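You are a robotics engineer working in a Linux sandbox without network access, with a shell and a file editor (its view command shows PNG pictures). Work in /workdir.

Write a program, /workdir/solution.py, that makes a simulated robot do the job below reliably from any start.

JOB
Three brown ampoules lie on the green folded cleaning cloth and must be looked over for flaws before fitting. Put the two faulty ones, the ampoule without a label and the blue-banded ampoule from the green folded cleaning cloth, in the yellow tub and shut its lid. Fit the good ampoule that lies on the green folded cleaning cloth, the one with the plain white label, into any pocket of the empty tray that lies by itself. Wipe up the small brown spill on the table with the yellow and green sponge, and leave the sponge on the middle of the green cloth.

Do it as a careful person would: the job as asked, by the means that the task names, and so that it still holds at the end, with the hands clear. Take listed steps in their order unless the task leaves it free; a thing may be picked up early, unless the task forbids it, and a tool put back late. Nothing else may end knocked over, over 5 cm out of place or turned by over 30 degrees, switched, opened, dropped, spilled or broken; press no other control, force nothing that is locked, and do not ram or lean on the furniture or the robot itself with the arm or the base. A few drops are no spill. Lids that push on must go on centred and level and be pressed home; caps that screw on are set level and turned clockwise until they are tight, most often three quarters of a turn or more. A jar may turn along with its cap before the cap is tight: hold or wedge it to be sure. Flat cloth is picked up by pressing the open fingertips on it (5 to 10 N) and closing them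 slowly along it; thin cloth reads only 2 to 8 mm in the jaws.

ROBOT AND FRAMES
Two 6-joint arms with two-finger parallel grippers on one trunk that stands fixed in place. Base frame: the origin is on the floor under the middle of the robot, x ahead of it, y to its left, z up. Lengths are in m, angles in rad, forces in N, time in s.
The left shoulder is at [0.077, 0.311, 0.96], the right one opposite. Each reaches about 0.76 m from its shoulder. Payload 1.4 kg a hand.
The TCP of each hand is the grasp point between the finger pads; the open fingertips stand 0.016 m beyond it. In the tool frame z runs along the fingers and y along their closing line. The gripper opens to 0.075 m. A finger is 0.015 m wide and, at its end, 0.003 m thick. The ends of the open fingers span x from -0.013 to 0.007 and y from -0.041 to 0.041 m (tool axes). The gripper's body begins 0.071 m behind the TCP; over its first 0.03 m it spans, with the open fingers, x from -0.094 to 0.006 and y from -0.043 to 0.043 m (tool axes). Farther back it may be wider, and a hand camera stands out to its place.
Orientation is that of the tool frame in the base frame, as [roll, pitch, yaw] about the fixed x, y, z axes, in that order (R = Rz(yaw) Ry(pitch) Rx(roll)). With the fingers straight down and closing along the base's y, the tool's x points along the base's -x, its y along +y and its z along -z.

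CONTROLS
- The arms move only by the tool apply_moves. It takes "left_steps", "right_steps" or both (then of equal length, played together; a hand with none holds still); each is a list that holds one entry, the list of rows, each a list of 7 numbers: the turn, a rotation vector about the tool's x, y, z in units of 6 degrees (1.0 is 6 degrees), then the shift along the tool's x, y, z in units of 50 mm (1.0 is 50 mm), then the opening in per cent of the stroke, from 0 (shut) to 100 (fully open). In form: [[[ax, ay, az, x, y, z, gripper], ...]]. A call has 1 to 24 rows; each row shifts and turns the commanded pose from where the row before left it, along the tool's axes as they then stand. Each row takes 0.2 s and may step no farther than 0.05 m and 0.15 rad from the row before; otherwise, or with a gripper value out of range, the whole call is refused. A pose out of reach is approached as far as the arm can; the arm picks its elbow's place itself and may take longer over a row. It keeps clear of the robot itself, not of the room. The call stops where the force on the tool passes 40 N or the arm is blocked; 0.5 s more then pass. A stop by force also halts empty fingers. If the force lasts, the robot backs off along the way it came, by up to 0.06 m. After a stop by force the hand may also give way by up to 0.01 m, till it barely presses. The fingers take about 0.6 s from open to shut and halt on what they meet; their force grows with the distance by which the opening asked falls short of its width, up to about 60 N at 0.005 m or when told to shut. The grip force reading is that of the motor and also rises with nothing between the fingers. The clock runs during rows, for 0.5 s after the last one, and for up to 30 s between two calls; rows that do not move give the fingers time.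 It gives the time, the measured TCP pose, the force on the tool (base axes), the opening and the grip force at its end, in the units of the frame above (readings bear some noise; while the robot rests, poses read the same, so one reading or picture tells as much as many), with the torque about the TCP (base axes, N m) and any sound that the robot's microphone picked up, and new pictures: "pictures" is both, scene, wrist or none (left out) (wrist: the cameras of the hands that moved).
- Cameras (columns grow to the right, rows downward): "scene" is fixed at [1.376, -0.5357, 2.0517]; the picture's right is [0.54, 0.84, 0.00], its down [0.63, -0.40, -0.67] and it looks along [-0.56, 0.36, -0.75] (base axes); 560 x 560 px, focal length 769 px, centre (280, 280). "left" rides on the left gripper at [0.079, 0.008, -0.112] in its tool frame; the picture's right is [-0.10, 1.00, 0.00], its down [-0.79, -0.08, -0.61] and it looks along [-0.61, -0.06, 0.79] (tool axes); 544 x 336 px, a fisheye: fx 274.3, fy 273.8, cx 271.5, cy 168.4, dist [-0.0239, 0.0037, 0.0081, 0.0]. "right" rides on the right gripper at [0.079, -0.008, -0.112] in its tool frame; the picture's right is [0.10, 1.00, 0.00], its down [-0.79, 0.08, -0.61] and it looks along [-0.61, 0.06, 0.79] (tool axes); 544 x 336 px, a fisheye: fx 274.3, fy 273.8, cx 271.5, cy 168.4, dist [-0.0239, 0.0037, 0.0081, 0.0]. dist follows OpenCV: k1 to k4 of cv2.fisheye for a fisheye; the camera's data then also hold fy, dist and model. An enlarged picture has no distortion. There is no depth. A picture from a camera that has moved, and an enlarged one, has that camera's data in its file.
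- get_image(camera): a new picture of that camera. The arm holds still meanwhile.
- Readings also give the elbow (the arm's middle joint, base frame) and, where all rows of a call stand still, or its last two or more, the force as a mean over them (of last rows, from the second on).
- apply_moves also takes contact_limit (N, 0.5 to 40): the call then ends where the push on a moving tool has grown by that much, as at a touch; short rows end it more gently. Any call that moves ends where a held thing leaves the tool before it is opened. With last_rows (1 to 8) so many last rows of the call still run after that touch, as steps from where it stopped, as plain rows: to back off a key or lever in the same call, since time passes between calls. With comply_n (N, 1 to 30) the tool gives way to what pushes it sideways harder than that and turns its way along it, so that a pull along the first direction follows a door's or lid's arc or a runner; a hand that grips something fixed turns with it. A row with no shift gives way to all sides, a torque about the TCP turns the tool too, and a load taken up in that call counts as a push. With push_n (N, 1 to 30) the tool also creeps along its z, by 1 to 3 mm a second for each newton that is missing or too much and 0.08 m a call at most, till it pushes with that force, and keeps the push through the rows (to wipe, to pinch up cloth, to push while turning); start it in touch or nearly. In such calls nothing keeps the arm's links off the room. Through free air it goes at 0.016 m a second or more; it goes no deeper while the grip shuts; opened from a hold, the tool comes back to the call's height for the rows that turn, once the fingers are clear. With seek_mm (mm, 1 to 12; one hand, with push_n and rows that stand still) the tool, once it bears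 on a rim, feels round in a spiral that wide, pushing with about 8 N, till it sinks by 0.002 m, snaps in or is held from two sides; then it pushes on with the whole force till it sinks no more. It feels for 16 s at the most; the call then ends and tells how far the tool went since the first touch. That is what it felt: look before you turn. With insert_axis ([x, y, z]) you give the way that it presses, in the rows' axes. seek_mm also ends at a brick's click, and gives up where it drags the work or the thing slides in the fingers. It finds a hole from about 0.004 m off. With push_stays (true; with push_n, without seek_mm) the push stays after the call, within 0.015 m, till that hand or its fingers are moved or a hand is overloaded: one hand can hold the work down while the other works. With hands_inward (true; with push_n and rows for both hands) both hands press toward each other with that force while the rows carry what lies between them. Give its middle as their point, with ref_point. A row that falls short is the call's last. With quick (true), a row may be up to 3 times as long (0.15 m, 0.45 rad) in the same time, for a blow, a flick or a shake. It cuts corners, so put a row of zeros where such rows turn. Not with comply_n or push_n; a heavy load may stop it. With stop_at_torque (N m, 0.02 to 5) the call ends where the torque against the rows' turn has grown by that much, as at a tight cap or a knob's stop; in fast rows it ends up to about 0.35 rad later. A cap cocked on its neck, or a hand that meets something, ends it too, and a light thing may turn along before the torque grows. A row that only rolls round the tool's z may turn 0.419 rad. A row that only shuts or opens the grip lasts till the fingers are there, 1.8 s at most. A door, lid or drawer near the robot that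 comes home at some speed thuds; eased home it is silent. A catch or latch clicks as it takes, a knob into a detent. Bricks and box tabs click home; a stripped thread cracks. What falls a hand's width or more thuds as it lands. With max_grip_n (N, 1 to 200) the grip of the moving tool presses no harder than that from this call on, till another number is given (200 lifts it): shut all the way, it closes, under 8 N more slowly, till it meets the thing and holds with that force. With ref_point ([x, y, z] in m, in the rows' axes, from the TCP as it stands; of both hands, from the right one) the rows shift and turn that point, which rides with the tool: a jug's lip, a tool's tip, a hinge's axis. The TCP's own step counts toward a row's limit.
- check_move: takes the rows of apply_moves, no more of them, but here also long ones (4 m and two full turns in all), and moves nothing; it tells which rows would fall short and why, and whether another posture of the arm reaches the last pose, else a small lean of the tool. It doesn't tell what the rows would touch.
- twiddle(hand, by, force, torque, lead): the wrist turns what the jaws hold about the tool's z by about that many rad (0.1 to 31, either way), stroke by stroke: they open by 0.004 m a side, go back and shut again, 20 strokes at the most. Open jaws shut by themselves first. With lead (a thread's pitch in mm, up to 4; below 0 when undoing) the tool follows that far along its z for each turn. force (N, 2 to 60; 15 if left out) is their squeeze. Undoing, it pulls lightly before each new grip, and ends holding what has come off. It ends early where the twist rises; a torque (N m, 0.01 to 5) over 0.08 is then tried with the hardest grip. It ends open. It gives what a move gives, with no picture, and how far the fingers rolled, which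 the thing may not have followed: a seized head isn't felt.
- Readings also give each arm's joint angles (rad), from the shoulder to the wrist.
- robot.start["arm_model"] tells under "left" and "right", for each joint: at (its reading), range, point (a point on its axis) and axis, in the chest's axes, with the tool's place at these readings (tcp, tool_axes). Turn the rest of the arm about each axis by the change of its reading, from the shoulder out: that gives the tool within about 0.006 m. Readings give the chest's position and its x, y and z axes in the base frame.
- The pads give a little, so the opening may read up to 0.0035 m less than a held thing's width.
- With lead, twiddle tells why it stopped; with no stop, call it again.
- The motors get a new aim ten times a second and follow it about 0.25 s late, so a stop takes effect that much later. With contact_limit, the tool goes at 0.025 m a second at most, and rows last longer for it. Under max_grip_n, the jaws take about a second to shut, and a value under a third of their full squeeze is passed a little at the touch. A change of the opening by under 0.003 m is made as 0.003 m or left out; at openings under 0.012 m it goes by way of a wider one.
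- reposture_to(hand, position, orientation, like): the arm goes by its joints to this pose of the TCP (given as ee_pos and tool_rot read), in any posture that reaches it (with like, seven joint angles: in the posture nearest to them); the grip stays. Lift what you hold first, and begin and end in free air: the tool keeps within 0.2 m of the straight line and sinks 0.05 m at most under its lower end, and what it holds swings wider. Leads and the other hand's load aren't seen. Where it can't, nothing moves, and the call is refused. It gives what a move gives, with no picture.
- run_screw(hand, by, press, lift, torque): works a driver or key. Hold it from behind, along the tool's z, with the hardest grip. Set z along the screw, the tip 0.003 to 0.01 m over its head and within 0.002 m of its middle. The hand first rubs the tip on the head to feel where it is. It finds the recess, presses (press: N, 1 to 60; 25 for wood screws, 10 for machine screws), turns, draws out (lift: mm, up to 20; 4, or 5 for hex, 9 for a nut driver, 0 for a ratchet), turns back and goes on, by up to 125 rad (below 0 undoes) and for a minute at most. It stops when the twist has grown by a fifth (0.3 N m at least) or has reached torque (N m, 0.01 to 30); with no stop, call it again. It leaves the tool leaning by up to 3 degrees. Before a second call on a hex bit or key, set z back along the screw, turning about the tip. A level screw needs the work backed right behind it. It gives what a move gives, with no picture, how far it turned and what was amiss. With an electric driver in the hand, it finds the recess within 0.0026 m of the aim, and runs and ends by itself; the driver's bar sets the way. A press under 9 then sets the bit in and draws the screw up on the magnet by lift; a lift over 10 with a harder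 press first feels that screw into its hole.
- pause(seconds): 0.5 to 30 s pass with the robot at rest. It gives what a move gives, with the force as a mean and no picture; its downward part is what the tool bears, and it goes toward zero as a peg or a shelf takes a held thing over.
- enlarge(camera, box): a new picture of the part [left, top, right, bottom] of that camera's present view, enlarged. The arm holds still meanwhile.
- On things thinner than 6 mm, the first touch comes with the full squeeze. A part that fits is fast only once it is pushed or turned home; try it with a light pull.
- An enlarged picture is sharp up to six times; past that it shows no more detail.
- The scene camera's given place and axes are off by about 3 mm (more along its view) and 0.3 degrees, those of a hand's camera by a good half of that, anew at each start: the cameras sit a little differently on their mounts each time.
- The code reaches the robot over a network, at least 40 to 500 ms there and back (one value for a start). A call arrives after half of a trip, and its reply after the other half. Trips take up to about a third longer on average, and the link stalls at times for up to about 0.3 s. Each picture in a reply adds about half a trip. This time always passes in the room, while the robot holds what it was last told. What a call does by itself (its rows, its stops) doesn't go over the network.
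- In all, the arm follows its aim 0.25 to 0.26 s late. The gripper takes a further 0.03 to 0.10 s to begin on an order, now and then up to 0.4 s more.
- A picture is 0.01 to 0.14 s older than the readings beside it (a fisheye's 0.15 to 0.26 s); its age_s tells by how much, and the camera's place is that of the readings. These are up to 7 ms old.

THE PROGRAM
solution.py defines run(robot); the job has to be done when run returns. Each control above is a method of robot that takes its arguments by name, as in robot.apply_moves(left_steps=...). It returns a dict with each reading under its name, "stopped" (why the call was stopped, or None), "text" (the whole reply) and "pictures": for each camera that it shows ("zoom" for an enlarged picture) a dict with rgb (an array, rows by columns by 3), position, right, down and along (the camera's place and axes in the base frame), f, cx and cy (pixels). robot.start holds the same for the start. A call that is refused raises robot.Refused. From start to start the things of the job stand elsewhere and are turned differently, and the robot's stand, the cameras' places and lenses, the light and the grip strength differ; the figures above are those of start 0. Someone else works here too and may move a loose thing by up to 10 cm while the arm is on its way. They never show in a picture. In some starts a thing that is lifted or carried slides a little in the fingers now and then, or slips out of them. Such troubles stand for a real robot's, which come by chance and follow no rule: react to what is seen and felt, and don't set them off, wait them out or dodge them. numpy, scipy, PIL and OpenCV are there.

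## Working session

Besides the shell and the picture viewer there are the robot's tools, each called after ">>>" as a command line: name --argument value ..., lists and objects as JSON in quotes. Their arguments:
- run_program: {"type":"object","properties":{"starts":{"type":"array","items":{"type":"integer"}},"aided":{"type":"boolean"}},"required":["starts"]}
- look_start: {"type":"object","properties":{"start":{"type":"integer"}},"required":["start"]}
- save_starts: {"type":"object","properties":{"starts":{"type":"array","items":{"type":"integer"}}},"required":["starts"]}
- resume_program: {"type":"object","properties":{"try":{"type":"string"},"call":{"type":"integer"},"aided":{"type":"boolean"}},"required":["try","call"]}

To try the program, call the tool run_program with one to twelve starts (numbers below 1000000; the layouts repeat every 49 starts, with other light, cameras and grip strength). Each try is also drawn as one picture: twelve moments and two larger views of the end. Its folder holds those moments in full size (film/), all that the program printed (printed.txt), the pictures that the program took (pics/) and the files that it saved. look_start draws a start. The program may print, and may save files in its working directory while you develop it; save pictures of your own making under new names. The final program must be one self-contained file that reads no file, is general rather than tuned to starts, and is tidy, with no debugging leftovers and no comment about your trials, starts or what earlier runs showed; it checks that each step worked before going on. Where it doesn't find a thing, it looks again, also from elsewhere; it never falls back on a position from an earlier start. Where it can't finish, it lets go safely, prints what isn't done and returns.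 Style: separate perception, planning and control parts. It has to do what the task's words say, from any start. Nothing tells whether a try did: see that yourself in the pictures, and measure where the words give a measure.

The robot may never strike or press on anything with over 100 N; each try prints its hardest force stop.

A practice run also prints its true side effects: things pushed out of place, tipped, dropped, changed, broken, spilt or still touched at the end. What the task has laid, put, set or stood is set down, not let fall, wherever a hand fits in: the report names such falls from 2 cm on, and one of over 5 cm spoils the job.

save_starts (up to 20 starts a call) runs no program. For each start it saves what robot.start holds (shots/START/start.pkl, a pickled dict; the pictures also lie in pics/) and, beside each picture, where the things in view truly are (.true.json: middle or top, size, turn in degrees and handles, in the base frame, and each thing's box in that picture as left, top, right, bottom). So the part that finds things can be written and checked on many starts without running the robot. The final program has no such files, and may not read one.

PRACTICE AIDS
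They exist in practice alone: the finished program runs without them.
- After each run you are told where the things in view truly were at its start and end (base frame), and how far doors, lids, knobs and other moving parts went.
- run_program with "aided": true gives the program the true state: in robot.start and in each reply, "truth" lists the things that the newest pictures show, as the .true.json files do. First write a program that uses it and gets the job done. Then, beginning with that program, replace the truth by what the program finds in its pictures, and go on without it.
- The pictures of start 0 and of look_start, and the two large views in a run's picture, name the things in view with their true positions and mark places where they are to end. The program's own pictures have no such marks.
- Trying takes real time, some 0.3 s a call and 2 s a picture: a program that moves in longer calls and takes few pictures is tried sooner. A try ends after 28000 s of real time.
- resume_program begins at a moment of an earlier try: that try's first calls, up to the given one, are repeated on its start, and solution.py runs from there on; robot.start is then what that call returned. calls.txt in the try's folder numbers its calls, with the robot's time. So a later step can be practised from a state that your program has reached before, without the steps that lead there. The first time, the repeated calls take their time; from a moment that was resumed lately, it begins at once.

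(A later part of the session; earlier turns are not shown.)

```bash
cd /workdir && cat src/g_job.py
```

```text
# =============================================================================
# The job: getting about, finding, picking and laying
# =============================================================================

GRIP_FORCE = {"ampoule": 15, "sponge": 9, "nothing": 15}
PARKING = {"left": [0.26, 0.47, 0.99], "right": [0.26, -0.47, 0.99]}
SURVEY_POINTS = [("right", [0.47, -0.24]), ("left", [0.45, 0.1]), ("right", [0.45, -0.05]), ("right", [0.58, -0.36]),
                 ("left", [0.58, 0.0]), ("left", [0.45, 0.28])]


class Worker:
    """The skills that the steps of the job share."""

    def __init__(self, robot):
        self.link, self.world = Link(robot), World()
        self.arms = {hand: Arm(self.link, hand) for hand in HANDS}
        self.things = self.world.things

    def other(self, arm):
        return next(other for other in self.arms.values() if other is not arm)

    def planner(self, arm):
        return Planner(arm.skew, self.things)

    def best_arm(self, plan_with):
        """The arm with the cheapest plan, and that plan."""
        return min(((arm, plan_with(self.planner(arm))) for arm in self.arms.values()), key=lambda pair: pair[1].cost)

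    def nearest_arm(self, point):
        return min(self.arms.values(), key=lambda arm: np.linalg.norm(point - SHOULDER_AXIS[arm.hand]))

    def go(self, arm, goal):
        distance, angle = gap_between(arm.pose, goal)
        if distance > 0.003 or angle > 0.03:
            path = self.planner(arm).route(arm.pose, goal, arm.hull, 0.02 if arm.load else 0.03)
            if path is None or not arm.follow(path) and gap_between(arm.pose, goal)[0] > 0.015:
                raise Trouble(f"the {arm.hand} arm found no clear way")

    def park(self, arm):
        place = PARKING[arm.hand]
        goal = arm.skew.true_pose(tool_pose(place, tool_rotation(bearing(arm.hand, place), 0.1)))
        if gap_between(arm.pose, goal)[0] > 0.05:
            self.go(arm, goal)

    def travel(self, arm, goal):
        """Go to a pose by a clear way, with the other arm out of the work area."""
        self.park(self.other(arm))
        self.go(arm, goal)

    def view(self, arm, point, distance, target=None, yaw=None):
        """Bring a hand's camera to bear on a point. Returns whether it could."""
        bulky = bool(arm.load) and arm.load[1] == "sponge"
        plan = plan_view(self.planner(arm), point, distance, arm.hull, target, yaw, bulky)
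        if plan:
            self.travel(arm, plan.poses[0])
        return bool(plan)

    def glance(self, arm, target=None, lid_moved=False):
        """Look from where the hand is. Returns whether the target was seen."""
        shot = arm.look()
        seen = self.world.observe(shot, target, lid_moved)
        arm.skew.slant = shot.slant
        return target in seen

    def survey(self, names):
        """Search the whole work area, with the fixed camera and then with the hands. Returns what is missing."""
        missing = self.world.survey(self.link.scene(), names)
        for hand, place in SURVEY_POINTS:
            arm = self.arms[hand]
            if missing and self.view(arm, np.append(place, TABLE_Z), 0.4):
                missing = self.world.survey(arm.look(), missing)
        return missing

    def inspect(self, arm, name, lid_moved=False):
        """Look at a thing from close by; if it is not there, from other sides and then everywhere."""
        height, distance = {"tub": (0.09, 0.3), "cloth": (0.02, 0.3), "sponge": (0.04, 0.27)}.get(name, (0.0, 0.25))
        for attempt, (scale, swing) in enumerate(((1, 0), (1.25, 0.7), (1.25, -0.7), (1, 0), (1.25, 0.7))):
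            if name not in self.things or attempt == 3:
                if self.survey([name]):
                    break
            elif attempt:
                self.world.notice_moves(self.link.scene())
            point = self.things[name].position + height * UP
            if self.view(arm, point, scale * distance, name, bearing(arm.hand, point) + swing):
                if self.glance(arm, name, lid_moved):
                    return
        raise Trouble(f"the {name} was not found")

    def spot(self, arm, label, near, reach):
        """Look from where the hand is for the ampoules around a place. Returns whether this one was seen."""
        shot = arm.look(near, reach + 0.03)
        seen = self.world.observe_ampoules(shot, near, reach, label)
        arm.skew.slant = shot.slant
        return seen

    def find_ampoule(self, label):
        """Look an ampoule over where it should be, then from other sides and farther round."""
        last = self.things.pop(label, self.things["cloth"]).position
        around = [last + [0.1 * x, 0.1 * y, 0] for x, y in ((0, -1), (0, 1), (-0.8, 0), (1, 0))]
        farther = sorted(lattice(span(0.3, 0.62, 0.16), span(-0.4, 0.35, 0.15), [0]),
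                         key=lambda place: np.linalg.norm((place - last)[:2]))
        looks = [(last, 0.23, 0), (last, 0.32, 0.7), (None, 0.26, 0), (last, 0.32, -0.7),
                 *((place, 0.3, 0) for place in around + farther)]
        for point, distance, swing in looks:
            if point is None:
                self.inspect(self.nearest_arm(self.things["cloth"].position), "cloth")
                point = self.things["cloth"].position
            arm, point = self.nearest_arm(point), np.append(point[:2], TABLE_Z + CLOTH_HEIGHT)
            if self.view(arm, point, distance, yaw=bearing(arm.hand, point) + swing):
                self.glance(arm)
                if self.spot(arm, label, point, 0.42 * distance):
                    return True
        return False

    def locate(self, name):
        if name in NAMES:
            self.inspect(self.nearest_arm(self.things.get(name, self.things["tub"]).position), name)
        elif not self.find_ampoule(name):
            raise Trouble("the ampoule was not found")

    def sight_tray(self, arm):
        """Look closely at the tray below the hand."""
        shot = arm.look(self.things["tray"].position, 0.12)
        found = self.world.sight(shot, {"tray": self.things["tray"]}, 0.03)
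        if not found:
            raise Trouble("the tray is no longer where it was")
        self.things["tray"], arm.skew.slant = found["tray"], shot.slant

    def sight_from_here(self, arm, name, reach):
        """Look for a thing from where the open hand is. Returns whether it is there."""
        thing = self.things[name]
        if thing.kind == "sponge":
            return self.glance(arm, name)
        if thing.ground != "cloth":
            self.glance(arm)
        if thing.ground == "plastic" and self.world.covers("tray", thing.position, 0.01):
            self.sight_tray(arm)
        return self.spot(arm, name, thing.position, reach)

    def hover(self, arm, name, purpose):
        """Bring the open hand over a thing until its own camera confirms the place. Returns the grasp's plan."""
        confirmed = False
        for _ in range(5):
            plan = plan_grasp(self.planner(arm), name, purpose)
            if not plan:
                raise Trouble(f"no grasp on the {self.things[name].kind} is within reach")
            distance, angle = gap_between(arm.pose, plan.poses[0])
            if confirmed and distance < 0.02 and angle < 0.25:
                return plan
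            self.travel(arm, plan.poses[0])
            place, confirmed = self.things[name].position, self.sight_from_here(arm, name, 0.04)
            if not confirmed:                           # the fingers may hide it
                if not self.view(arm, place, 0.25) or not self.sight_from_here(arm, name, 0.1):
                    break
                confirmed = np.linalg.norm(self.things[name].position - place) < 0.008
                if confirmed:
                    self.travel(arm, plan.poses[0])
        raise Trouble(f"the {self.things[name].kind} is no longer where it was")

    def sponge_shift(self, arm):
        """A last look from just above the sponge. Returns how far it lies from where it was taken to be."""
        before = self.things["sponge"].position
        self.glance(arm, "sponge")
        shift = self.things["sponge"].position - before
        if np.linalg.norm(shift) > 0.015:
            raise Trouble("the sponge is no longer where it was")
        return shift

    def pick(self, arm, name, purpose):
        """Hover over a thing, feel for the ground beside it, grip it and lift it."""
        kind, ground = self.things[name].kind, self.things[name].ground
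        jaws = jaws_for(self.things, name)
        self.park(self.other(arm))
        arm.grip(jaws)
        plan = self.hover(arm, name, purpose)
        grasp = plan.poses[-1]
        if kind == "ampoule":
            arm.move(shifted(grasp, 0.02 * UP))
            arm.settle(shifted(grasp, 0.012 * UP), 0.002)
            arm.lower(shifted(grasp, 0.012 * UP), 0.033)
            if ground != "cloth":
                arm.ease(TABLE_Z + TRAY_HEIGHT if ground == "plastic" else 0.0)
        else:
            arm.move(shifted(grasp, 0.036 * UP), 0.01)
            grasp = shifted(grasp, self.sponge_shift(arm))
            arm.settle(shifted(grasp, 0.036 * UP))
            arm.move(shifted(grasp, 0.004 * UP), 0.008)
            arm.lower(shifted(grasp, 0.004 * UP), 0.03)
            arm.move(shifted(arm.pose, (0.006 - 0.02 * abs(grasp[2, 1])) * UP), 0.003)
        arm.grip(0.0, GRIP_FORCE[kind])
        for _ in range(4 * (ground == "plastic")):
            if arm.opening > GRIP_WIDTHS[kind][1]:      # the fingertips have caught the tray's ridges
                arm.grip(jaws)
                arm.move(shifted(arm.pose, 0.0015 * UP))
                arm.grip(0.0)
        if not arm.holds_well(kind):
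            arm.grip(jaws)
            arm.move(shifted(arm.pose, 0.015 * UP), 0.008)
            arm.move(plan.poses[0])
            raise Trouble(f"the grip missed the {kind}")
        arm.load = (name, kind, plan.held)
        del self.things[name]
        arm.move(shifted(grasp, 0.025 * UP), 0.008)

    def lay(self, arm, plan):
        """Set the load down until it bears, let go and draw back."""
        name, kind, held = arm.load
        self.travel(arm, plan.poses[0])
        arm.settle(shifted(plan.poses[-1], 0.01 * UP), 0.003)
        arm.lower(shifted(plan.poses[-1], 0.01 * UP), 0.033)
        arm.ease()
        self.leave(arm, arm.pose @ held)
        arm.release(JAWS[kind])
        arm.move(shifted(arm.pose, HOVER * UP), 0.01)

    def leave(self, arm, pose):
        """Note where the load has been left or has fallen."""
        name, kind, _ = arm.load
        on_cloth = self.world.covers("cloth", pose[:3, 3])
        height = TABLE_Z + CLOTH_HEIGHT * on_cloth + AMPOULE_RADIUS * (kind == "ampoule")
        self.things[name] = Thing(kind, np.append(pose[:2, 3], height), np.arctan2(pose[1, 0], pose[0, 0]),
                                  ground="cloth" if on_cloth else "table")

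    def lay_aside(self, arm):
        """Lay the load on a bare place that suits both arms, pointing away from the other one."""
        _, kind, held = arm.load
        shots = [self.link.scene()]
        if self.view(arm, self.things["tray"].position, 0.33):
            shots.append(arm.look())
        places = self.world.free_places(shots, 0.062 if kind == "sponge" else 0.036)
        if not len(places):
            raise Trouble(f"there is no free place for the {kind}")
        reaches = [np.linalg.norm((places - SHOULDER_AXIS[each.hand])[:, :2], axis=1) for each in (arm, self.other(arm))]
        from_tub = np.linalg.norm(places - self.things["tub"].position, axis=1)
        costs = 30 * np.maximum(np.maximum(reaches[0] - 0.03, reaches[1]), 0.46) + 30 * np.maximum(0.16 - from_tub, 0)
        handiest = np.column_stack([places, costs])[np.argsort(costs)[:100]]
        plan = plan_laying(self.planner(arm), kind, held, handiest, bearing(self.other(arm).hand, handiest[0, :3]))
        if not plan:
            raise Trouble(f"no free place for the {kind} is within reach")
        self.lay(arm, plan)

    def drag_sponge(self):
        """Press the fingertips on a sponge that lies too far out for a grasp, and draw it closer."""
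        arm, plan = self.best_arm(plan_drag)
        if not plan:
            raise Trouble("the sponge is out of reach")
        arm.grip(DRAG_JAWS)
        self.travel(arm, plan.poses[0])
        _, on, _, end = shifted(plan.poses, self.sponge_shift(arm))
        arm.settle(shifted(on, 0.012 * UP), 0.003)
        arm.lower(shifted(on, 0.012 * UP), 0.03)
        end = shifted(end, ((tip_of(arm.pose) - tip_of(on))[2] - 0.002) * UP)
        arm.move(end, 0.008)
        arm.move(shifted(end, HOVER * UP), 0.01)
        sponge = self.things["sponge"]
        self.things["sponge"] = replace(sponge, position=sponge.position + (end - on)[:3, 3] * [1, 1, 0])

    def fetch(self, name, purpose, prepare=lambda arm: None):
        """Take a thing in the hand that suits `purpose`, by way of a handier place if no easy grasp does.

        `prepare(arm)` is called while that hand is still empty.
        """
        holder = next((arm for arm in self.arms.values() if arm.load), None)
        if holder:
            held_name, kind, held = holder.load
            if held_name == name and holder.holds_well(kind) and np.isfinite(purpose(self.planner(holder), held)):
                return holder
            self.lay_aside(holder)
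        for tilt in (EASY_TILT, MOST_TILT, MOST_TILT):
            self.locate(name)
            arm, plan = self.best_arm(lambda planner: plan_grasp(planner, name, purpose, tilt))
            if plan:
                prepare(arm)
                self.pick(arm, name, purpose)
                return arm
            arm, plan = self.best_arm(lambda planner: plan_grasp(planner, name, any_purpose, tilt))
            if plan:
                self.pick(arm, name, any_purpose)
                self.lay_aside(arm)
            elif name == "sponge":
                self.drag_sponge()
        raise Trouble("no arm can take it there")

    def recover(self):
        """After trouble: note what has fallen and draw the hands back from whatever they are near."""
        self.link.call("pause", seconds=1.5)
        for arm in self.arms.values():
            if arm.load and not arm.holds_anything():
                self.leave(arm, arm.pose @ arm.load[2])
                arm.load = None
            if self.planner(arm).clearance(arm.pose, arm.hull) < 0.015:
                ways = np.array([shifted(arm.pose, 0.03 * way) for way in (UP, unit(UP - arm.pose[:3, 2]), -arm.pose[:3, 2])])
                arm.move(ways[np.argmax(self.planner(arm).clearance(ways, arm.hull))], 0.01)


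# =============================================================================
# The job: its steps
# =============================================================================

class Job(Worker):
    ATTEMPTS = 5

    def take_stock(self):
        """Find the things, and let the hands learn their skews."""
        missing = self.world.survey(self.link.scene(), NAMES)
        for arm in self.arms.values():
            self.park(arm)
        missing = missing and self.survey(missing)
        if {"cloth", "tub", "tray"} & set(missing):
            raise Trouble("not found: " + ", ".join(missing))
        self.learn_skews()

    def learn_skews(self):
        """Let both hands and the fixed camera look at the tray; they have to agree on where it lies."""
        def sight_with(arm):
            self.inspect(arm, "tray")
            self.sight_tray(arm)
            return self.things["tray"], arm.reading, arm.pose

        left, right = self.arms.values()
        others, (first, _, _) = dict(self.things), sight_with(right)
        self.park(right)
        scene = self.link.scene()
        fixed = self.world.sight(scene, {"tray": first}, 0.06).get("tray")
        sights = {arm: sight_with(arm) for arm in (left, right)}
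        if np.linalg.norm(sights[right][0].position - first.position) > 0.008:
            raise Trouble("the tray has been moved")
        trays = [fixed] if fixed else [tray for tray, _, _ in sights.values()]
        tray = replace(first, position=np.mean([each.position for each in trays], axis=0),
                       yaw=np.mean([each.yaw for each in trays]))
        for arm, (seen, reading, pose) in sights.items():
            arm.skew.learn(reading, tray.pose @ np.linalg.inv(seen.pose) @ pose)
        self.things.update(others, tray=tray)
        self.world.notice_moves(scene)
        self.inspect(self.nearest_arm(self.things["tub"].position), "tub")

    def tub_is_below(self, arm):
        """From over the tub: whether it stands where it was seen. Its place is trued up to this posture."""
        tub, slant = track_tub(arm.look(), self.things["tub"])
        if tub:
            self.things["tub"], arm.skew.slant = tub, slant
        return bool(tub)

    def discard(self, label):
        """Lower a faulty ampoule into the tub as far as the hand fits, and let it go."""
        if label in self.things and self.world.covers("tub", self.things[label].position, 0.03):
            if not self.find_ampoule(label):            # it slipped over the tub and lies nowhere around it
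                self.world.put_away.add(label)
                return
        arm = self.fetch(label, lambda planner, held: plan_tub_release(planner, held).cost)
        for looks in range(4):
            before, plan = self.things["tub"], plan_tub_release(self.planner(arm), arm.load[2])
            if not plan:
                raise Trouble("the tub is out of reach")
            self.travel(arm, plan.poses[0])
            if self.tub_is_below(arm):
                break
            self.inspect(arm, "tub")
            if looks and np.linalg.norm(self.things["tub"].position - before.position) < 0.01:
                self.travel(arm, plan.poses[0])
                break
        else:
            raise Trouble("the tub keeps moving")
        poses = self.things["tub"].pose @ np.linalg.inv(before.pose) @ plan.poses
        arm.settle(poses[0], 0.003)
        try:
            arm.move(poses[-1], 0.008)
        except Slipped:
            if not self.world.covers("tub", (arm.pose @ arm.load[2])[:3, 3]):
                raise
        arm.release(TUB_JAWS)
        self.world.put_away.add(label)
        self.link.call("pause", seconds=0.5)
        arm.move(poses[0], 0.012)

    def shut_lid(self):
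        """Lead the lid over with the shut fingertips, then press it down until its catch takes."""
        def next_goal():
            return np.radians(60) if self.things["tub"].lid > np.radians(80) else 0.0

        clicked, presses = False, 0
        for _ in range(7):
            if not clicked:
                arm, _ = self.best_arm(lambda planner: plan_lid_push(planner, next_goal()))
            self.inspect(arm, "tub", lid_moved=True)
            tub, goal = self.things["tub"], next_goal()
            if clicked and tub.lid < 0.45 or presses >= 3 and tub.lid < 0.1:
                self.things["tub"] = replace(tub, lid=0.0)
                return
            plan = plan_lid_push(self.planner(arm), goal)
            clicked = bool(plan) and self.push_lid(arm, plan, goal, 0.009 + 0.003 * min(presses, 2))
            presses += bool(plan) and goal == 0
        raise Trouble("the lid did not shut")

    def push_lid(self, arm, plan, goal, lag):
        """Carry out one push; a shut lid is pressed until the tool trails by `lag`. Returns whether it clicked."""
        arm.grip(0.0, GRIP_FORCE["nothing"])
        self.travel(arm, plan.poses[0])
        arm.settle(plan.poses[0], 0.004)
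        arm.move(plan.poses[1], 0.012)
        self.things["tub"] = replace(self.things["tub"], lid=goal)
        self.link.sounds = ""
        if goal > 0:
            arm.follow(plan.poses[2:])
            outward = (self.things["tub"].pose @ lid_frame(goal))[:3, 2]
            arm.move(shifted(arm.pose, 0.015 * outward))
            arm.move(shifted(arm.pose, -0.02 * arm.pose[:3, 2]))
            return False
        above = shifted(plan.poses[-1], 0.012 * UP)
        arm.follow([*(pose for pose in plan.poses[2:] if pose[2, 3] > above[2, 3]), above])
        if "click" not in self.link.sounds:
            arm.lower(above, 0.027 + lag, lag, until=lambda: "click" in self.link.sounds)
        arm.move(shifted(arm.pose, 0.035 * UP))
        return "click" in self.link.sounds

    def sight_heel(self, arm):
        """Look at the tray and the held ampoule. Returns the ampoule's lowest point in the tray's axes."""
        name, kind, held = arm.load
        self.sight_tray(arm)
        fitted, quality = fit_held(arm.look((arm.pose @ held)[:3, 3], 0.032, masked=False), held)
        if quality > 0.5:
            arm.load = (name, kind, fitted)
        return heel_of(np.linalg.inv(self.things["tray"].pose) @ arm.pose @ arm.load[2])

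    def lead_into_pocket(self, arm, pocket, slope):
        """Line the ampoule's foot up by eye and dip it into a pocket, close to its end. Returns the pocket."""
        dips, steepest = 0, slope + 0.07

        def goal(height):
            return seat_pose(self.things["tray"], [HEEL_ENTRY, pocket, height], slope) @ np.linalg.inv(arm.load[2])

        for look in range(20):
            along, across, height = self.sight_heel(arm)
            if height < 0.009:
                pocket = POCKETS[np.argmin(np.abs(POCKETS - across))]
            ahead, aside, slack = along - HEEL_ENTRY, abs(across - pocket), 1 + 0.03 * look
            if height < 0.005 + 0.00007 * look and aside < 0.002 and ahead < 0.0016 * slack:
                return pocket
            square = gap_between(arm.pose, goal(height))[1] < 0.05
            if square and aside < 0.0016 * slack and abs(ahead) < 0.0018 * slack and height < 0.014 and dips < 2:
                arm.move(goal(0.003), 0.003)
                dips += 1
                continue
            if dips == 2:                               # the fingertips bear on the tray before the foot is in
                slope = steepest
            if height < 0.008:
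                arm.move(shifted(arm.pose, 0.007 * UP), 0.004)
            arm.settle(goal(0.011 if height < 0.02 else 0.013), 0.001)
            dips = 0
        raise Trouble("the ampoule's foot did not find a pocket")

    def fit_good_ampoule(self):
        """Put the ampoule into a pocket foot first, let the rest of it sink in, and see that it lies flat."""
        arm = self.fetch("plain", lambda planner, held: choose_pocket(planner, held)[-1],
                         lambda arm: self.inspect(arm, "tray"))
        pocket, slope, _ = choose_pocket(self.planner(arm), arm.load[2])
        self.travel(arm, seat_pose(self.things["tray"], [HEEL_ENTRY, pocket, 0.028], slope) @ np.linalg.inv(arm.load[2]))
        before = self.things["tray"].position
        if not self.glance(arm, "tray") or np.linalg.norm(self.things["tray"].position - before) > 0.03:
            self.inspect(arm, "tray")
            raise Trouble("the tray is no longer where it was")
        pocket, tray = self.lead_into_pocket(arm, pocket, slope), self.things["tray"]
        self.things["plain"] = Thing("ampoule", carry(tray.pose, [0, pocket, SEATED_HEIGHT]), tray.yaw, ground="plastic")
        arm.release(NARROW_JAWS)
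        for rise in (0.035, 0.025):
            arm.move(shifted(arm.pose, rise * UP), 0.007)
            self.sight_tray(arm)
            tray = self.things["tray"]
            if lies_seated(arm.look(carry(tray.pose, [0, pocket, SEATED_HEIGHT]), 0.04), tray, pocket):
                return
        raise Trouble("the ampoule does not lie flat in its pocket")

    def sponge_cost(self, planner, held):
        wipe = plan_wipe(planner, held).cost if "spill" in self.things else 0.0
        return wipe + min(self.plan_sponge_rest(planner, held).cost, 15.0)

    def plan_sponge_rest(self, planner, held):
        return plan_laying(planner, "sponge", held, [[*self.things["cloth"].position + CLOTH_HEIGHT * UP, 0.0]])

    def wipe(self):
        """Rub the sponge to and fro over the spill until none of it is seen."""
        if "spill" not in self.things:
            self.locate("spill")
        if not any(arm.load for arm in self.arms.values()):
            self.locate("cloth")                        # later the sponge is in the camera's way
        arm = self.fetch("sponge", self.sponge_cost, lambda arm: self.inspect(arm, "spill"))
        for _ in range(4):
            plan = plan_wipe(self.planner(arm), arm.load[2])
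            if not plan:
                raise Trouble("the spill is out of reach")
            if not arm.holds_well("sponge"):
                raise Trouble("the sponge has turned in the fingers")
            above, on = plan.poses[:2]
            self.travel(arm, above)
            arm.settle(shifted(on, 0.012 * UP), 0.003)
            if not arm.lower(shifted(on, 0.012 * UP), 0.036):
                raise Trouble("the sponge did not meet the table")
            corners = shifted(plan.poses[1:], ((tip_of(arm.pose) - tip_of(on))[2] - 0.001) * UP)
            arm.follow(np.concatenate([line_between(a, b, 0.01) for a, b in zip(corners, corners[1:])]))
            arm.move(shifted(corners[-1], 0.04 * UP), 0.01)
            if self.spill_is_gone(arm):
                del self.things["spill"]
                return
        raise Trouble("some of the spill is left")

    def spill_is_gone(self, arm):
        spill = self.things["spill"]
        for swing in (0.0, 0.8, -0.8):
            if self.view(arm, spill.position, 0.24, yaw=bearing(arm.hand, spill.position) + swing):
                area, middle, in_view = spill_left(arm.look(spill.position, 0.12), spill)
                if area > 2e-5:
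                    self.things["spill"] = replace(spill, position=middle)
                    return False
                if in_view:
                    return True
        return False

    def sponge_is_centred(self):
        self.locate("sponge")
        return np.linalg.norm((self.things["sponge"].position - self.things["cloth"].position)[:2]) < 0.02

    def rest_sponge(self):
        """Lay the sponge on the middle of the cloth and see that it lies there."""
        if "sponge" in self.things and self.sponge_is_centred():
            return
        arm = self.fetch("sponge", lambda planner, held: self.plan_sponge_rest(planner, held).cost)
        self.world.notice_moves(self.link.scene())
        plan = self.plan_sponge_rest(self.planner(arm), arm.load[2])
        if not plan:
            raise Trouble("the cloth is out of reach")
        self.lay(arm, plan)
        if not self.sponge_is_centred():
            raise Trouble("the sponge lies off the middle of the cloth")

    def attempt(self, step):
        """Carry out a step, starting it again after trouble. Returns the last trouble if it never works."""
        trouble = None
        for _ in range(self.ATTEMPTS):
            try:
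                if trouble:
                    self.recover()
                step()
                return None
            except (Trouble, LookupError, ValueError, cv2.error) as error:
                trouble = error
                print("  trouble:", trouble)
        return trouble

    def clear_hands(self):
        for arm in self.arms.values():
            if arm.load:
                self.lay_aside(arm)
        for arm in self.arms.values():
            self.park(arm)

    def run(self):
        steps = [("find the things", self.take_stock, ()),
                 ("put the ampoule without a label in the tub", lambda: self.discard("bare"), (0,)),
                 ("put the blue-banded ampoule in the tub", lambda: self.discard("blue"), (0,)),
                 ("shut the tub's lid", self.shut_lid, (1, 2)),
                 ("fit the good ampoule into the tray", self.fit_good_ampoule, (0,)),
                 ("wipe up the spill", self.wipe, (0,)),
                 ("leave the sponge on the middle of the cloth", self.rest_sponge, (0,)),
                 ("clear the hands", self.clear_hands, ())]
        done = set()
        for number, (words, step, needs) in enumerate(steps):
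            trouble = self.attempt(step) if done.issuperset(needs) else "an earlier step is not done"
            print(f"NOT DONE: {words} ({trouble})" if trouble else f"done: {words}")
            if not trouble:
                done.add(number)


def run(robot):
    Job(robot).run()
```

```bash
cd /workdir && cat src/d_world.py src/f_control.py; cat tools/sab.py
```

```text
# =============================================================================
# Perception: what is known of the things
# =============================================================================

NAMES = ("cloth", "tub", "tray", "sponge", "spill")
LABELS = {"bare", "blue", "plain"}
LID_OPEN = np.radians(120)


class World:
    """The things by name, kept up to date from pictures. Ampoules go by their labels."""

    def __init__(self):
        self.things, self.put_away = {}, set()

    def covers(self, name, places, margin=0.0):
        """Whether places lie over the cloth, the tray or the tub."""
        thing, half = self.things[name], {"cloth": CLOTH_HALF, "tray": TRAY_HALF, "tub": TUB_HALF}[name]
        local = (places[..., :2] - thing.position[:2]) @ thing.pose[:2, :2]
        return np.all(np.abs(local) < np.add(half, margin), axis=-1)

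    def _match_sponge(self, shot, guess, reach):
        """The best match, as (score, thing), on the table or on the cloth."""
        on_table = replace(guess, position=np.append(guess.position[:2], TABLE_Z), ground="table")
        matches = search(shot, on_table, reach, allowed=lambda places: ~self.covers("cloth", places, 0.02))
        if reach and self.covers("cloth", guess.position, 0.06):
            on_cloth = replace(guess, position=self.things["cloth"].position + CLOTH_HEIGHT * UP, ground="cloth")
            matches += search(shot, on_cloth, 0.09)
        return max(matches, key=lambda match: match[0])

    @staticmethod
    def _match_tub(shot, guess, reach):
        """The best match, as (score, thing); the fingers may hide so much that only the known pose fits."""
        score, found = search(shot, guess, reach)[0]
        (known,), (shares,), _ = refine(shot, [guess])
        if shares[0] < 0.55 or shares[0] < confirmation(shot, found)[0] - 0.1:
            return score, found
        return max(search(shot, known, 0.005)[0][0], 0.55), known

    def _match(self, shot, guess, reach, lid_moved):
        if guess.kind == "sponge" and "cloth" in self.things:
            return self._match_sponge(shot, guess, reach)
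        if guess.kind != "tub" or reach is None:
            return search(shot, guess, reach)[0]
        matches = [self._match_tub(shot, guess, reach)]
        if lid_moved:
            tub = matches[0][1]
            matches.append(self._match_tub(shot, replace(tub, lid=lid_angle(shot, tub)), reach))
            matches.sort(key=lambda match: -match[0] - confirmation(shot, match[1]).mean())
        return matches[0]

    def sight(self, shot, guesses, reach, lid_moved=False):
        """Find and fit things near their guesses. Returns those that the picture confirms; sets the shot's slant."""
        matches = {name: self._match(shot, guess, reach, lid_moved) for name, guess in guesses.items()}
        matches = {name: match for name, match in matches.items() if match[0] > SURE_MATCH[match[1].kind]}
        found = {name: thing for name, (_, thing) in matches.items() if not parts_of(thing)}
        sharp = [name for name in matches if name not in found]
        if sharp:
            fitted, shares, slant = refine(shot, [matches[name][1] for name in sharp])
            qualities = [max(share.mean(), share[0]) for share in shares]       # a white lid often has no outline
            good = {name: thing for name, thing, quality in zip(sharp, fitted, qualities)
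                    if quality > 0.35 and quality + matches[name][0] > 1.15}
            if good and shot.wrist is not None:
                before = shot.camera.project([thing.position for thing in found.values()] or np.zeros((0, 3)))
                shot.take_slant(slant)
                found = {name: replace(thing, position=shot.camera.cast(pixel, thing.position[2]))
                         for (name, thing), pixel in zip(found.items(), before)}
            found.update(good)
        if "tray" in found:                 # the pockets' wide ends face the robot
            found["tray"] = replace(found["tray"], yaw=wrap(found["tray"].yaw, np.pi))
        return found

    def survey(self, shot, names):
        """Search a whole picture for things. Returns the names that are still missing."""
        missing = []
        for name in names:
            guess = self.things.get(name) or Thing(name, TABLE_Z * UP, lid=LID_OPEN)
            found = self.sight(shot, {name: guess}, None)
            self.things.update(found)
            missing += [name] * (not found)
        return missing

    def observe(self, shot, target=None, lid_moved=False):
        """Bring the things near a hand's camera up to date. Returns the names that were seen."""
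        camera = shot.camera
        guesses = {name: thing for name, thing in self.things.items() if name in NAMES and (name == target or (
            np.linalg.norm(thing.position - camera.pose[:3, 3]) < 0.4 and camera.sees(camera.project(thing.position), 20)))}
        found = self.sight(shot, guesses, 0.12, lid_moved)
        self.things.update(found)
        return set(found)

    def notice_moves(self, shot):
        """Take over from the fixed camera what has clearly been moved."""
        for name in NAMES[:-1]:
            if name in self.things:
                thing = self.sight(shot, {name: self.things[name]}, 0.14).get(name)
                if thing and np.linalg.norm(thing.position - self.things[name].position) > 0.035:
                    self.things[name] = thing

    def _label_of(self, shot, ampoule):
        """An ampoule's label; where the view is too flat to read it, that of the one last seen at its place."""
        if abs(unit(ampoule.position - shot.camera.pose[:3, 3]) @ ampoule.pose[:3, 0]) < 0.72:
            return read_label(shot, ampoule)
        for label, known in self.things.items():
            along, across, _ = np.abs(carry(np.linalg.inv(ampoule.pose), known.position))
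            if known.kind == "ampoule" and along < 0.03 and across < 0.02:
                return label
        return None

    def observe_ampoules(self, shot, near, reach, wanted):
        """Find the ampoules around a place and read their labels. Returns whether `wanted` is among them."""
        levels = [("cloth", CLOTH_HEIGHT, None),
                  ("plastic", TRAY_HEIGHT - 0.005, lambda places: self.covers("tray", places, 0.003)),
                  ("table", 0.0, lambda places: ~self.covers("tray", places, 0.003))]
        if self.things["tub"].lid < 0.2:
            levels.append(("plastic", TUB_HEIGHT + LID_THICKNESS, lambda places: self.covers("tub", places)))
        for ground, height, allowed in levels:
            guess = Thing("ampoule", np.append(near[:2], TABLE_Z + height + AMPOULE_RADIUS), ground=ground)
            matches = [thing for score, thing in search(shot, guess, reach, 3, allowed)[::-1] if score > SURE_AMPOULE[ground]]
            if matches:
                fitted, shares, slant = refine(shot, matches)
                shot.take_slant(slant)
                seen = {self._label_of(shot, thing): thing for thing, share in zip(fitted, shares)
                        if share.mean() > (0.4 if ground == "plastic" else 0.3)}
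                self.things.update({label: thing for label, thing in seen.items()
                                    if label == wanted or label in LABELS - self.put_away and ground == "cloth"})
                if wanted in seen:
                    return True
        return False

    def free_places(self, shots, radius):
        """Places, as rows of x, y, z, around which the pictures show `radius` of bare wood."""
        cell = 0.005
        grid = np.stack(np.meshgrid(*(np.arange(a, b, cell) for a, b in NEAR_AREA.T), indexing="ij"), axis=-1)
        bare = np.any([shot.top_view(shot.colours["wood"], grid, TABLE_Z) > 0.4 for shot in shots], axis=0)
        room = cell * ndimage.distance_transform_edt(np.pad(ndimage.binary_closing(bare), 1))[1:-1, 1:-1]
        places = grid[::2, ::2][room[::2, ::2] > radius]
        if "spill" in self.things:
            places = places[np.linalg.norm(places - self.things["spill"].position[:2], axis=1) > radius + 0.03]
        return np.column_stack([places, np.full(len(places), TABLE_Z)])


def spill_left(shot, spill):
    """The area of the spill that a picture still shows, its middle, and whether its place is in plain view."""
    cell = 0.002
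    grid = spill.position[:2] + np.stack(np.meshgrid(*[span(-0.08, 0.08, cell)] * 2, indexing="ij"), axis=-1)
    tea, wood = (shot.top_view(shot.colours[colour], grid, TABLE_Z) > 0.4 for colour in ("tea", "wood"))
    bare = ndimage.binary_fill_holes(ndimage.binary_opening(wood | tea))
    red, _, light = (view - ndimage.median_filter(view, 17) for view in
                     (shot.top_view(tone, grid, TABLE_Z) for tone in np.moveaxis(shot.tones, -1, 0)))
    away = np.linalg.norm(grid - spill.position[:2], axis=-1)
    stain = (tea | (light < -0.09) & (red > 0.03)) & ndimage.binary_erosion(bare, iterations=3) & (away < 0.055)
    stain = ndimage.binary_opening(stain, np.ones((2, 2)))
    middle = np.append(grid[stain].mean(axis=0), TABLE_Z) if stain.any() else spill.position
    return stain.sum() * cell ** 2, middle, bare[away < 0.04].mean() > 0.97


# =============================================================================
# Control: moving the arms and taking pictures
# =============================================================================

JOINT_FRICTION = np.array([0.003, 0.013, 0.010, 0.006, 0.005, 0.005])      # rad of command lost to friction
GRIP_WIDTHS = {"ampoule": (0.007, 0.0125), "sponge": (0.027, 0.068)}       # what the jaws read on a square grip


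class Trouble(Exception):
    """A step did not go as planned."""


class Slipped(Trouble):
    """The load has left the fingers."""


class Link:
    """The connection to the robot, with its newest reading and the sounds that it has heard."""

    def __init__(self, robot):
        self.robot, self.reading, self.sounds, self.at_rest = robot, dict(robot.start), "", True

    def call(self, name, **arguments):
        try:
            reply = getattr(self.robot, name)(**arguments)
        except self.robot.Refused as refusal:
            raise Trouble(f"the robot refused a call ({refusal})") from refusal
        self.at_rest = name != "apply_moves"
        if "left_ee_pos" in reply:
            self.reading = reply
        self.sounds += " ".join(line for line in reply["text"].splitlines() if "heard" in line)
        return reply

    def scene(self):
        return Shot(self.call("get_image", camera="scene")["pictures"]["scene"])


class Arm:
    """One arm. It takes and gives true poses, which are its readings corrected by its `skew`."""

    def __init__(self, link, hand):
        self.link, self.hand, self.skew = link, hand, Skew(hand)
        self.aim, self.aim_known = self.reading, True       # the robot's commanded pose, tracked row by row
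        self.width = self.opening                           # the commanded opening
        self.load = None                                    # (name, kind, pose in the tool's axes)
        self.fisheye = Camera(link.reading["pictures"][hand])
        self.mount = np.linalg.inv(self.reading) @ self.fisheye.pose

    @property
    def reading(self):
        values = self.link.reading
        return frame(values[self.hand + "_ee_pos"], Rotation.from_euler("xyz", values[self.hand + "_tool_rot"]).as_matrix())

    @property
    def pose(self):
        return self.skew.true_pose(self.reading)

    @property
    def opening(self):
        return self.link.reading[self.hand + "_opening"]

    @property
    def hull(self):
        return hull_of(max(self.opening, 0.0), *(self.load[1:] if self.load else ()))

    def holds_anything(self):
        return self.opening > 0.002

    def holds_well(self, kind):
        """Whether the jaws stand as wide as a square grip on this kind of thing leaves them."""
        low, high = GRIP_WIDTHS[kind]
        return low < self.opening < high

    def _send(self, aims, **options):
        """Play commanded poses as rows. Returns whether all of them were within reach."""
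        percent = float(np.clip(100 * self.width / STROKE, 0, 100))
        for first in range(0, len(aims), 24):
            chain = np.array([self.aim, *aims[first:first + 24]])
            steps = np.linalg.inv(chain[:-1]) @ chain[1:]
            rows = np.column_stack([np.degrees(turn_of(steps[:, :3, :3])) / 6, steps[:, :3, 3] / 0.05, [percent] * len(steps)])
            reply = self.link.call("apply_moves", **{self.hand + "_steps": [rows.tolist()]}, **options)
            short = any("out of reach" in key for key in reply)
            self.aim = self.reading if reply["stopped"] or short else chain[-1]
            self.aim_known &= not (reply["stopped"] or short)
            if self.load and ("left the tool" in (reply["stopped"] or "") or not self.holds_anything()):
                raise Slipped(f"the {self.load[1]} slipped from the fingers")
            if reply["stopped"]:
                raise Trouble(f"the {self.hand} arm was stopped ({reply['stopped']})")
            if short:
                return False
        return True

    def follow(self, poses):
        """Lead the tool through poses, aiming each joint beyond them by what friction will take."""
        start = now = solve_arm(self.hand, self.reading)
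        slack = solve_arm(self.hand, self.aim) - now
        limit = np.clip(np.abs(slack), JOINT_FRICTION, 1.8 * JOINT_FRICTION)
        low, high = np.where(slack < 0, -limit, -JOINT_FRICTION), np.where(slack > 0, limit, JOINT_FRICTION)
        aims = [self.aim]
        for joints in self.skew.joints(np.asarray(poses)):
            slack, now = np.clip(slack + 8 * (joints - now), low, high), joints
            aims.extend(line_between(aims[-1], arm_links(self.hand, joints + slack)[3], 0.04, 0.14))
        known = self.aim_known
        reached = self._send(aims[1:])
        if reached and not known and np.abs(now - start).max() > 0.1:
            self.aim, self.aim_known = arm_links(self.hand, solve_arm(self.hand, self.reading) + slack)[3], True
        return reached

    def move(self, goal, step=0.015):
        return self.follow(line_between(self.pose, goal, step))

    def settle(self, goal, tolerance=0.0015, tries=3):
        """Move straight to a pose and correct until the fingertips read within the tolerance."""
        for _ in range(tries):
            if np.linalg.norm(tip_of(self.pose) - tip_of(goal)) < tolerance and gap_between(self.pose, goal)[1] < 0.03:
                break
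            self.move(goal, 0.01)

    def lower(self, start, depth, lag=0.004, step=0.003, until=lambda: False):
        """Feel down from a pose until the tool trails by `lag`. Returns whether it met something."""
        for drop in span(step, depth, step):
            goal = shifted(start, -drop * UP)
            self.follow([goal])
            if until() or (tip_of(self.pose) - tip_of(goal))[2] > lag:
                return True
        return False

    def ease(self, height=0.0):
        """Take the push off what the tool has met, and bring the fingertips up to `height` if they are lower."""
        self.move(shifted(self.pose, (max(height - tip_of(self.pose)[2], 0) + 0.0005) * UP), 0.003)

    def grip(self, width, force=None):
        """Set the jaws, waiting until they are there."""
        self.width = width
        self._send([self.aim], **({} if force is None else {"max_grip_n": force}))

    def release(self, width):
        self.load = None
        self.grip(width)

    def look(self, point=None, radius=None, masked=True):
        """A picture from the hand's camera: the whole of it, or enlarged to show `radius` around a point."""
        if not self.link.at_rest:
            self.link.call("pause", seconds=0.5)
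        if point is None:
            picture = self.link.call("get_image", camera=self.hand)["pictures"][self.hand]
        else:
            lens, size = self.pose @ self.mount, self.fisheye.size
            half = min(self.fisheye.focal[0] * np.arctan(radius / np.linalg.norm(point - lens[:3, 3])), size[1] / 2 - 1)
            centre = np.clip(self.fisheye.project(point, lens), half, size - half - 1)
            box = [int(edge) for edge in (*(centre - half), *(centre + half))]
            picture = self.link.call("enlarge", camera=self.hand, box=box)["pictures"]["zoom"]
        own = [finger_points(side, self.opening, 0.02) for side in (1, -1)] + [palm_points(0.02)]
        if self.load:
            own.append(carry(self.load[2], 1.1 * skin_of(self.load[1])))
        return Shot(picture, self.reading, self.skew, [carry(self.reading, points) for points in own] if masked else ())


# ---- self-made slips, for practice only
_plain_call = Link.call
SAB = {}
def sab_call(self, name, **kw):
    job = SAB.get('job')
    arm = job and next((a for a in job.arms.values() if a.load and a.hand + '_steps' in kw), None)
    if name == 'apply_moves' and arm and SAB['todo'].get(arm.load[0]) is not None:
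        key = arm.hand + '_steps'; rows = kw[key][0]; left = SAB['todo'][arm.load[0]]
        if len(rows) <= left: SAB['todo'][arm.load[0]] -= len(rows)
        else:
            SAB['todo'][arm.load[0]] = None
            wide = 100 if arm.load[1] == 'sponge' else 28
            _plain_call(self, name, **{key: [rows[:left] + [rows[left][:6] + [wide]] + [[0] * 6 + [wide]] * 2]})
            print('SLIP', arm.load[0], fmt(arm.pose))
            r = _plain_call(self, name, **{key: [[[0] * 7]]})
            return {**r, 'stopped': 'the thing has left the tool'}
    return _plain_call(self, name, **kw)
Link.call = sab_call
def MAIN(job):
    rng = np.random.default_rng(int(job.link.reading['pictures']['scene']['rgb'].sum()))
    SAB['job'] = job
    SAB['todo'] = {n: int(rng.integers(2, 20)) for n in (rng.choice(['bare', 'blue']), 'plain', 'sponge')}
    print(SAB['todo']); job.run()
```

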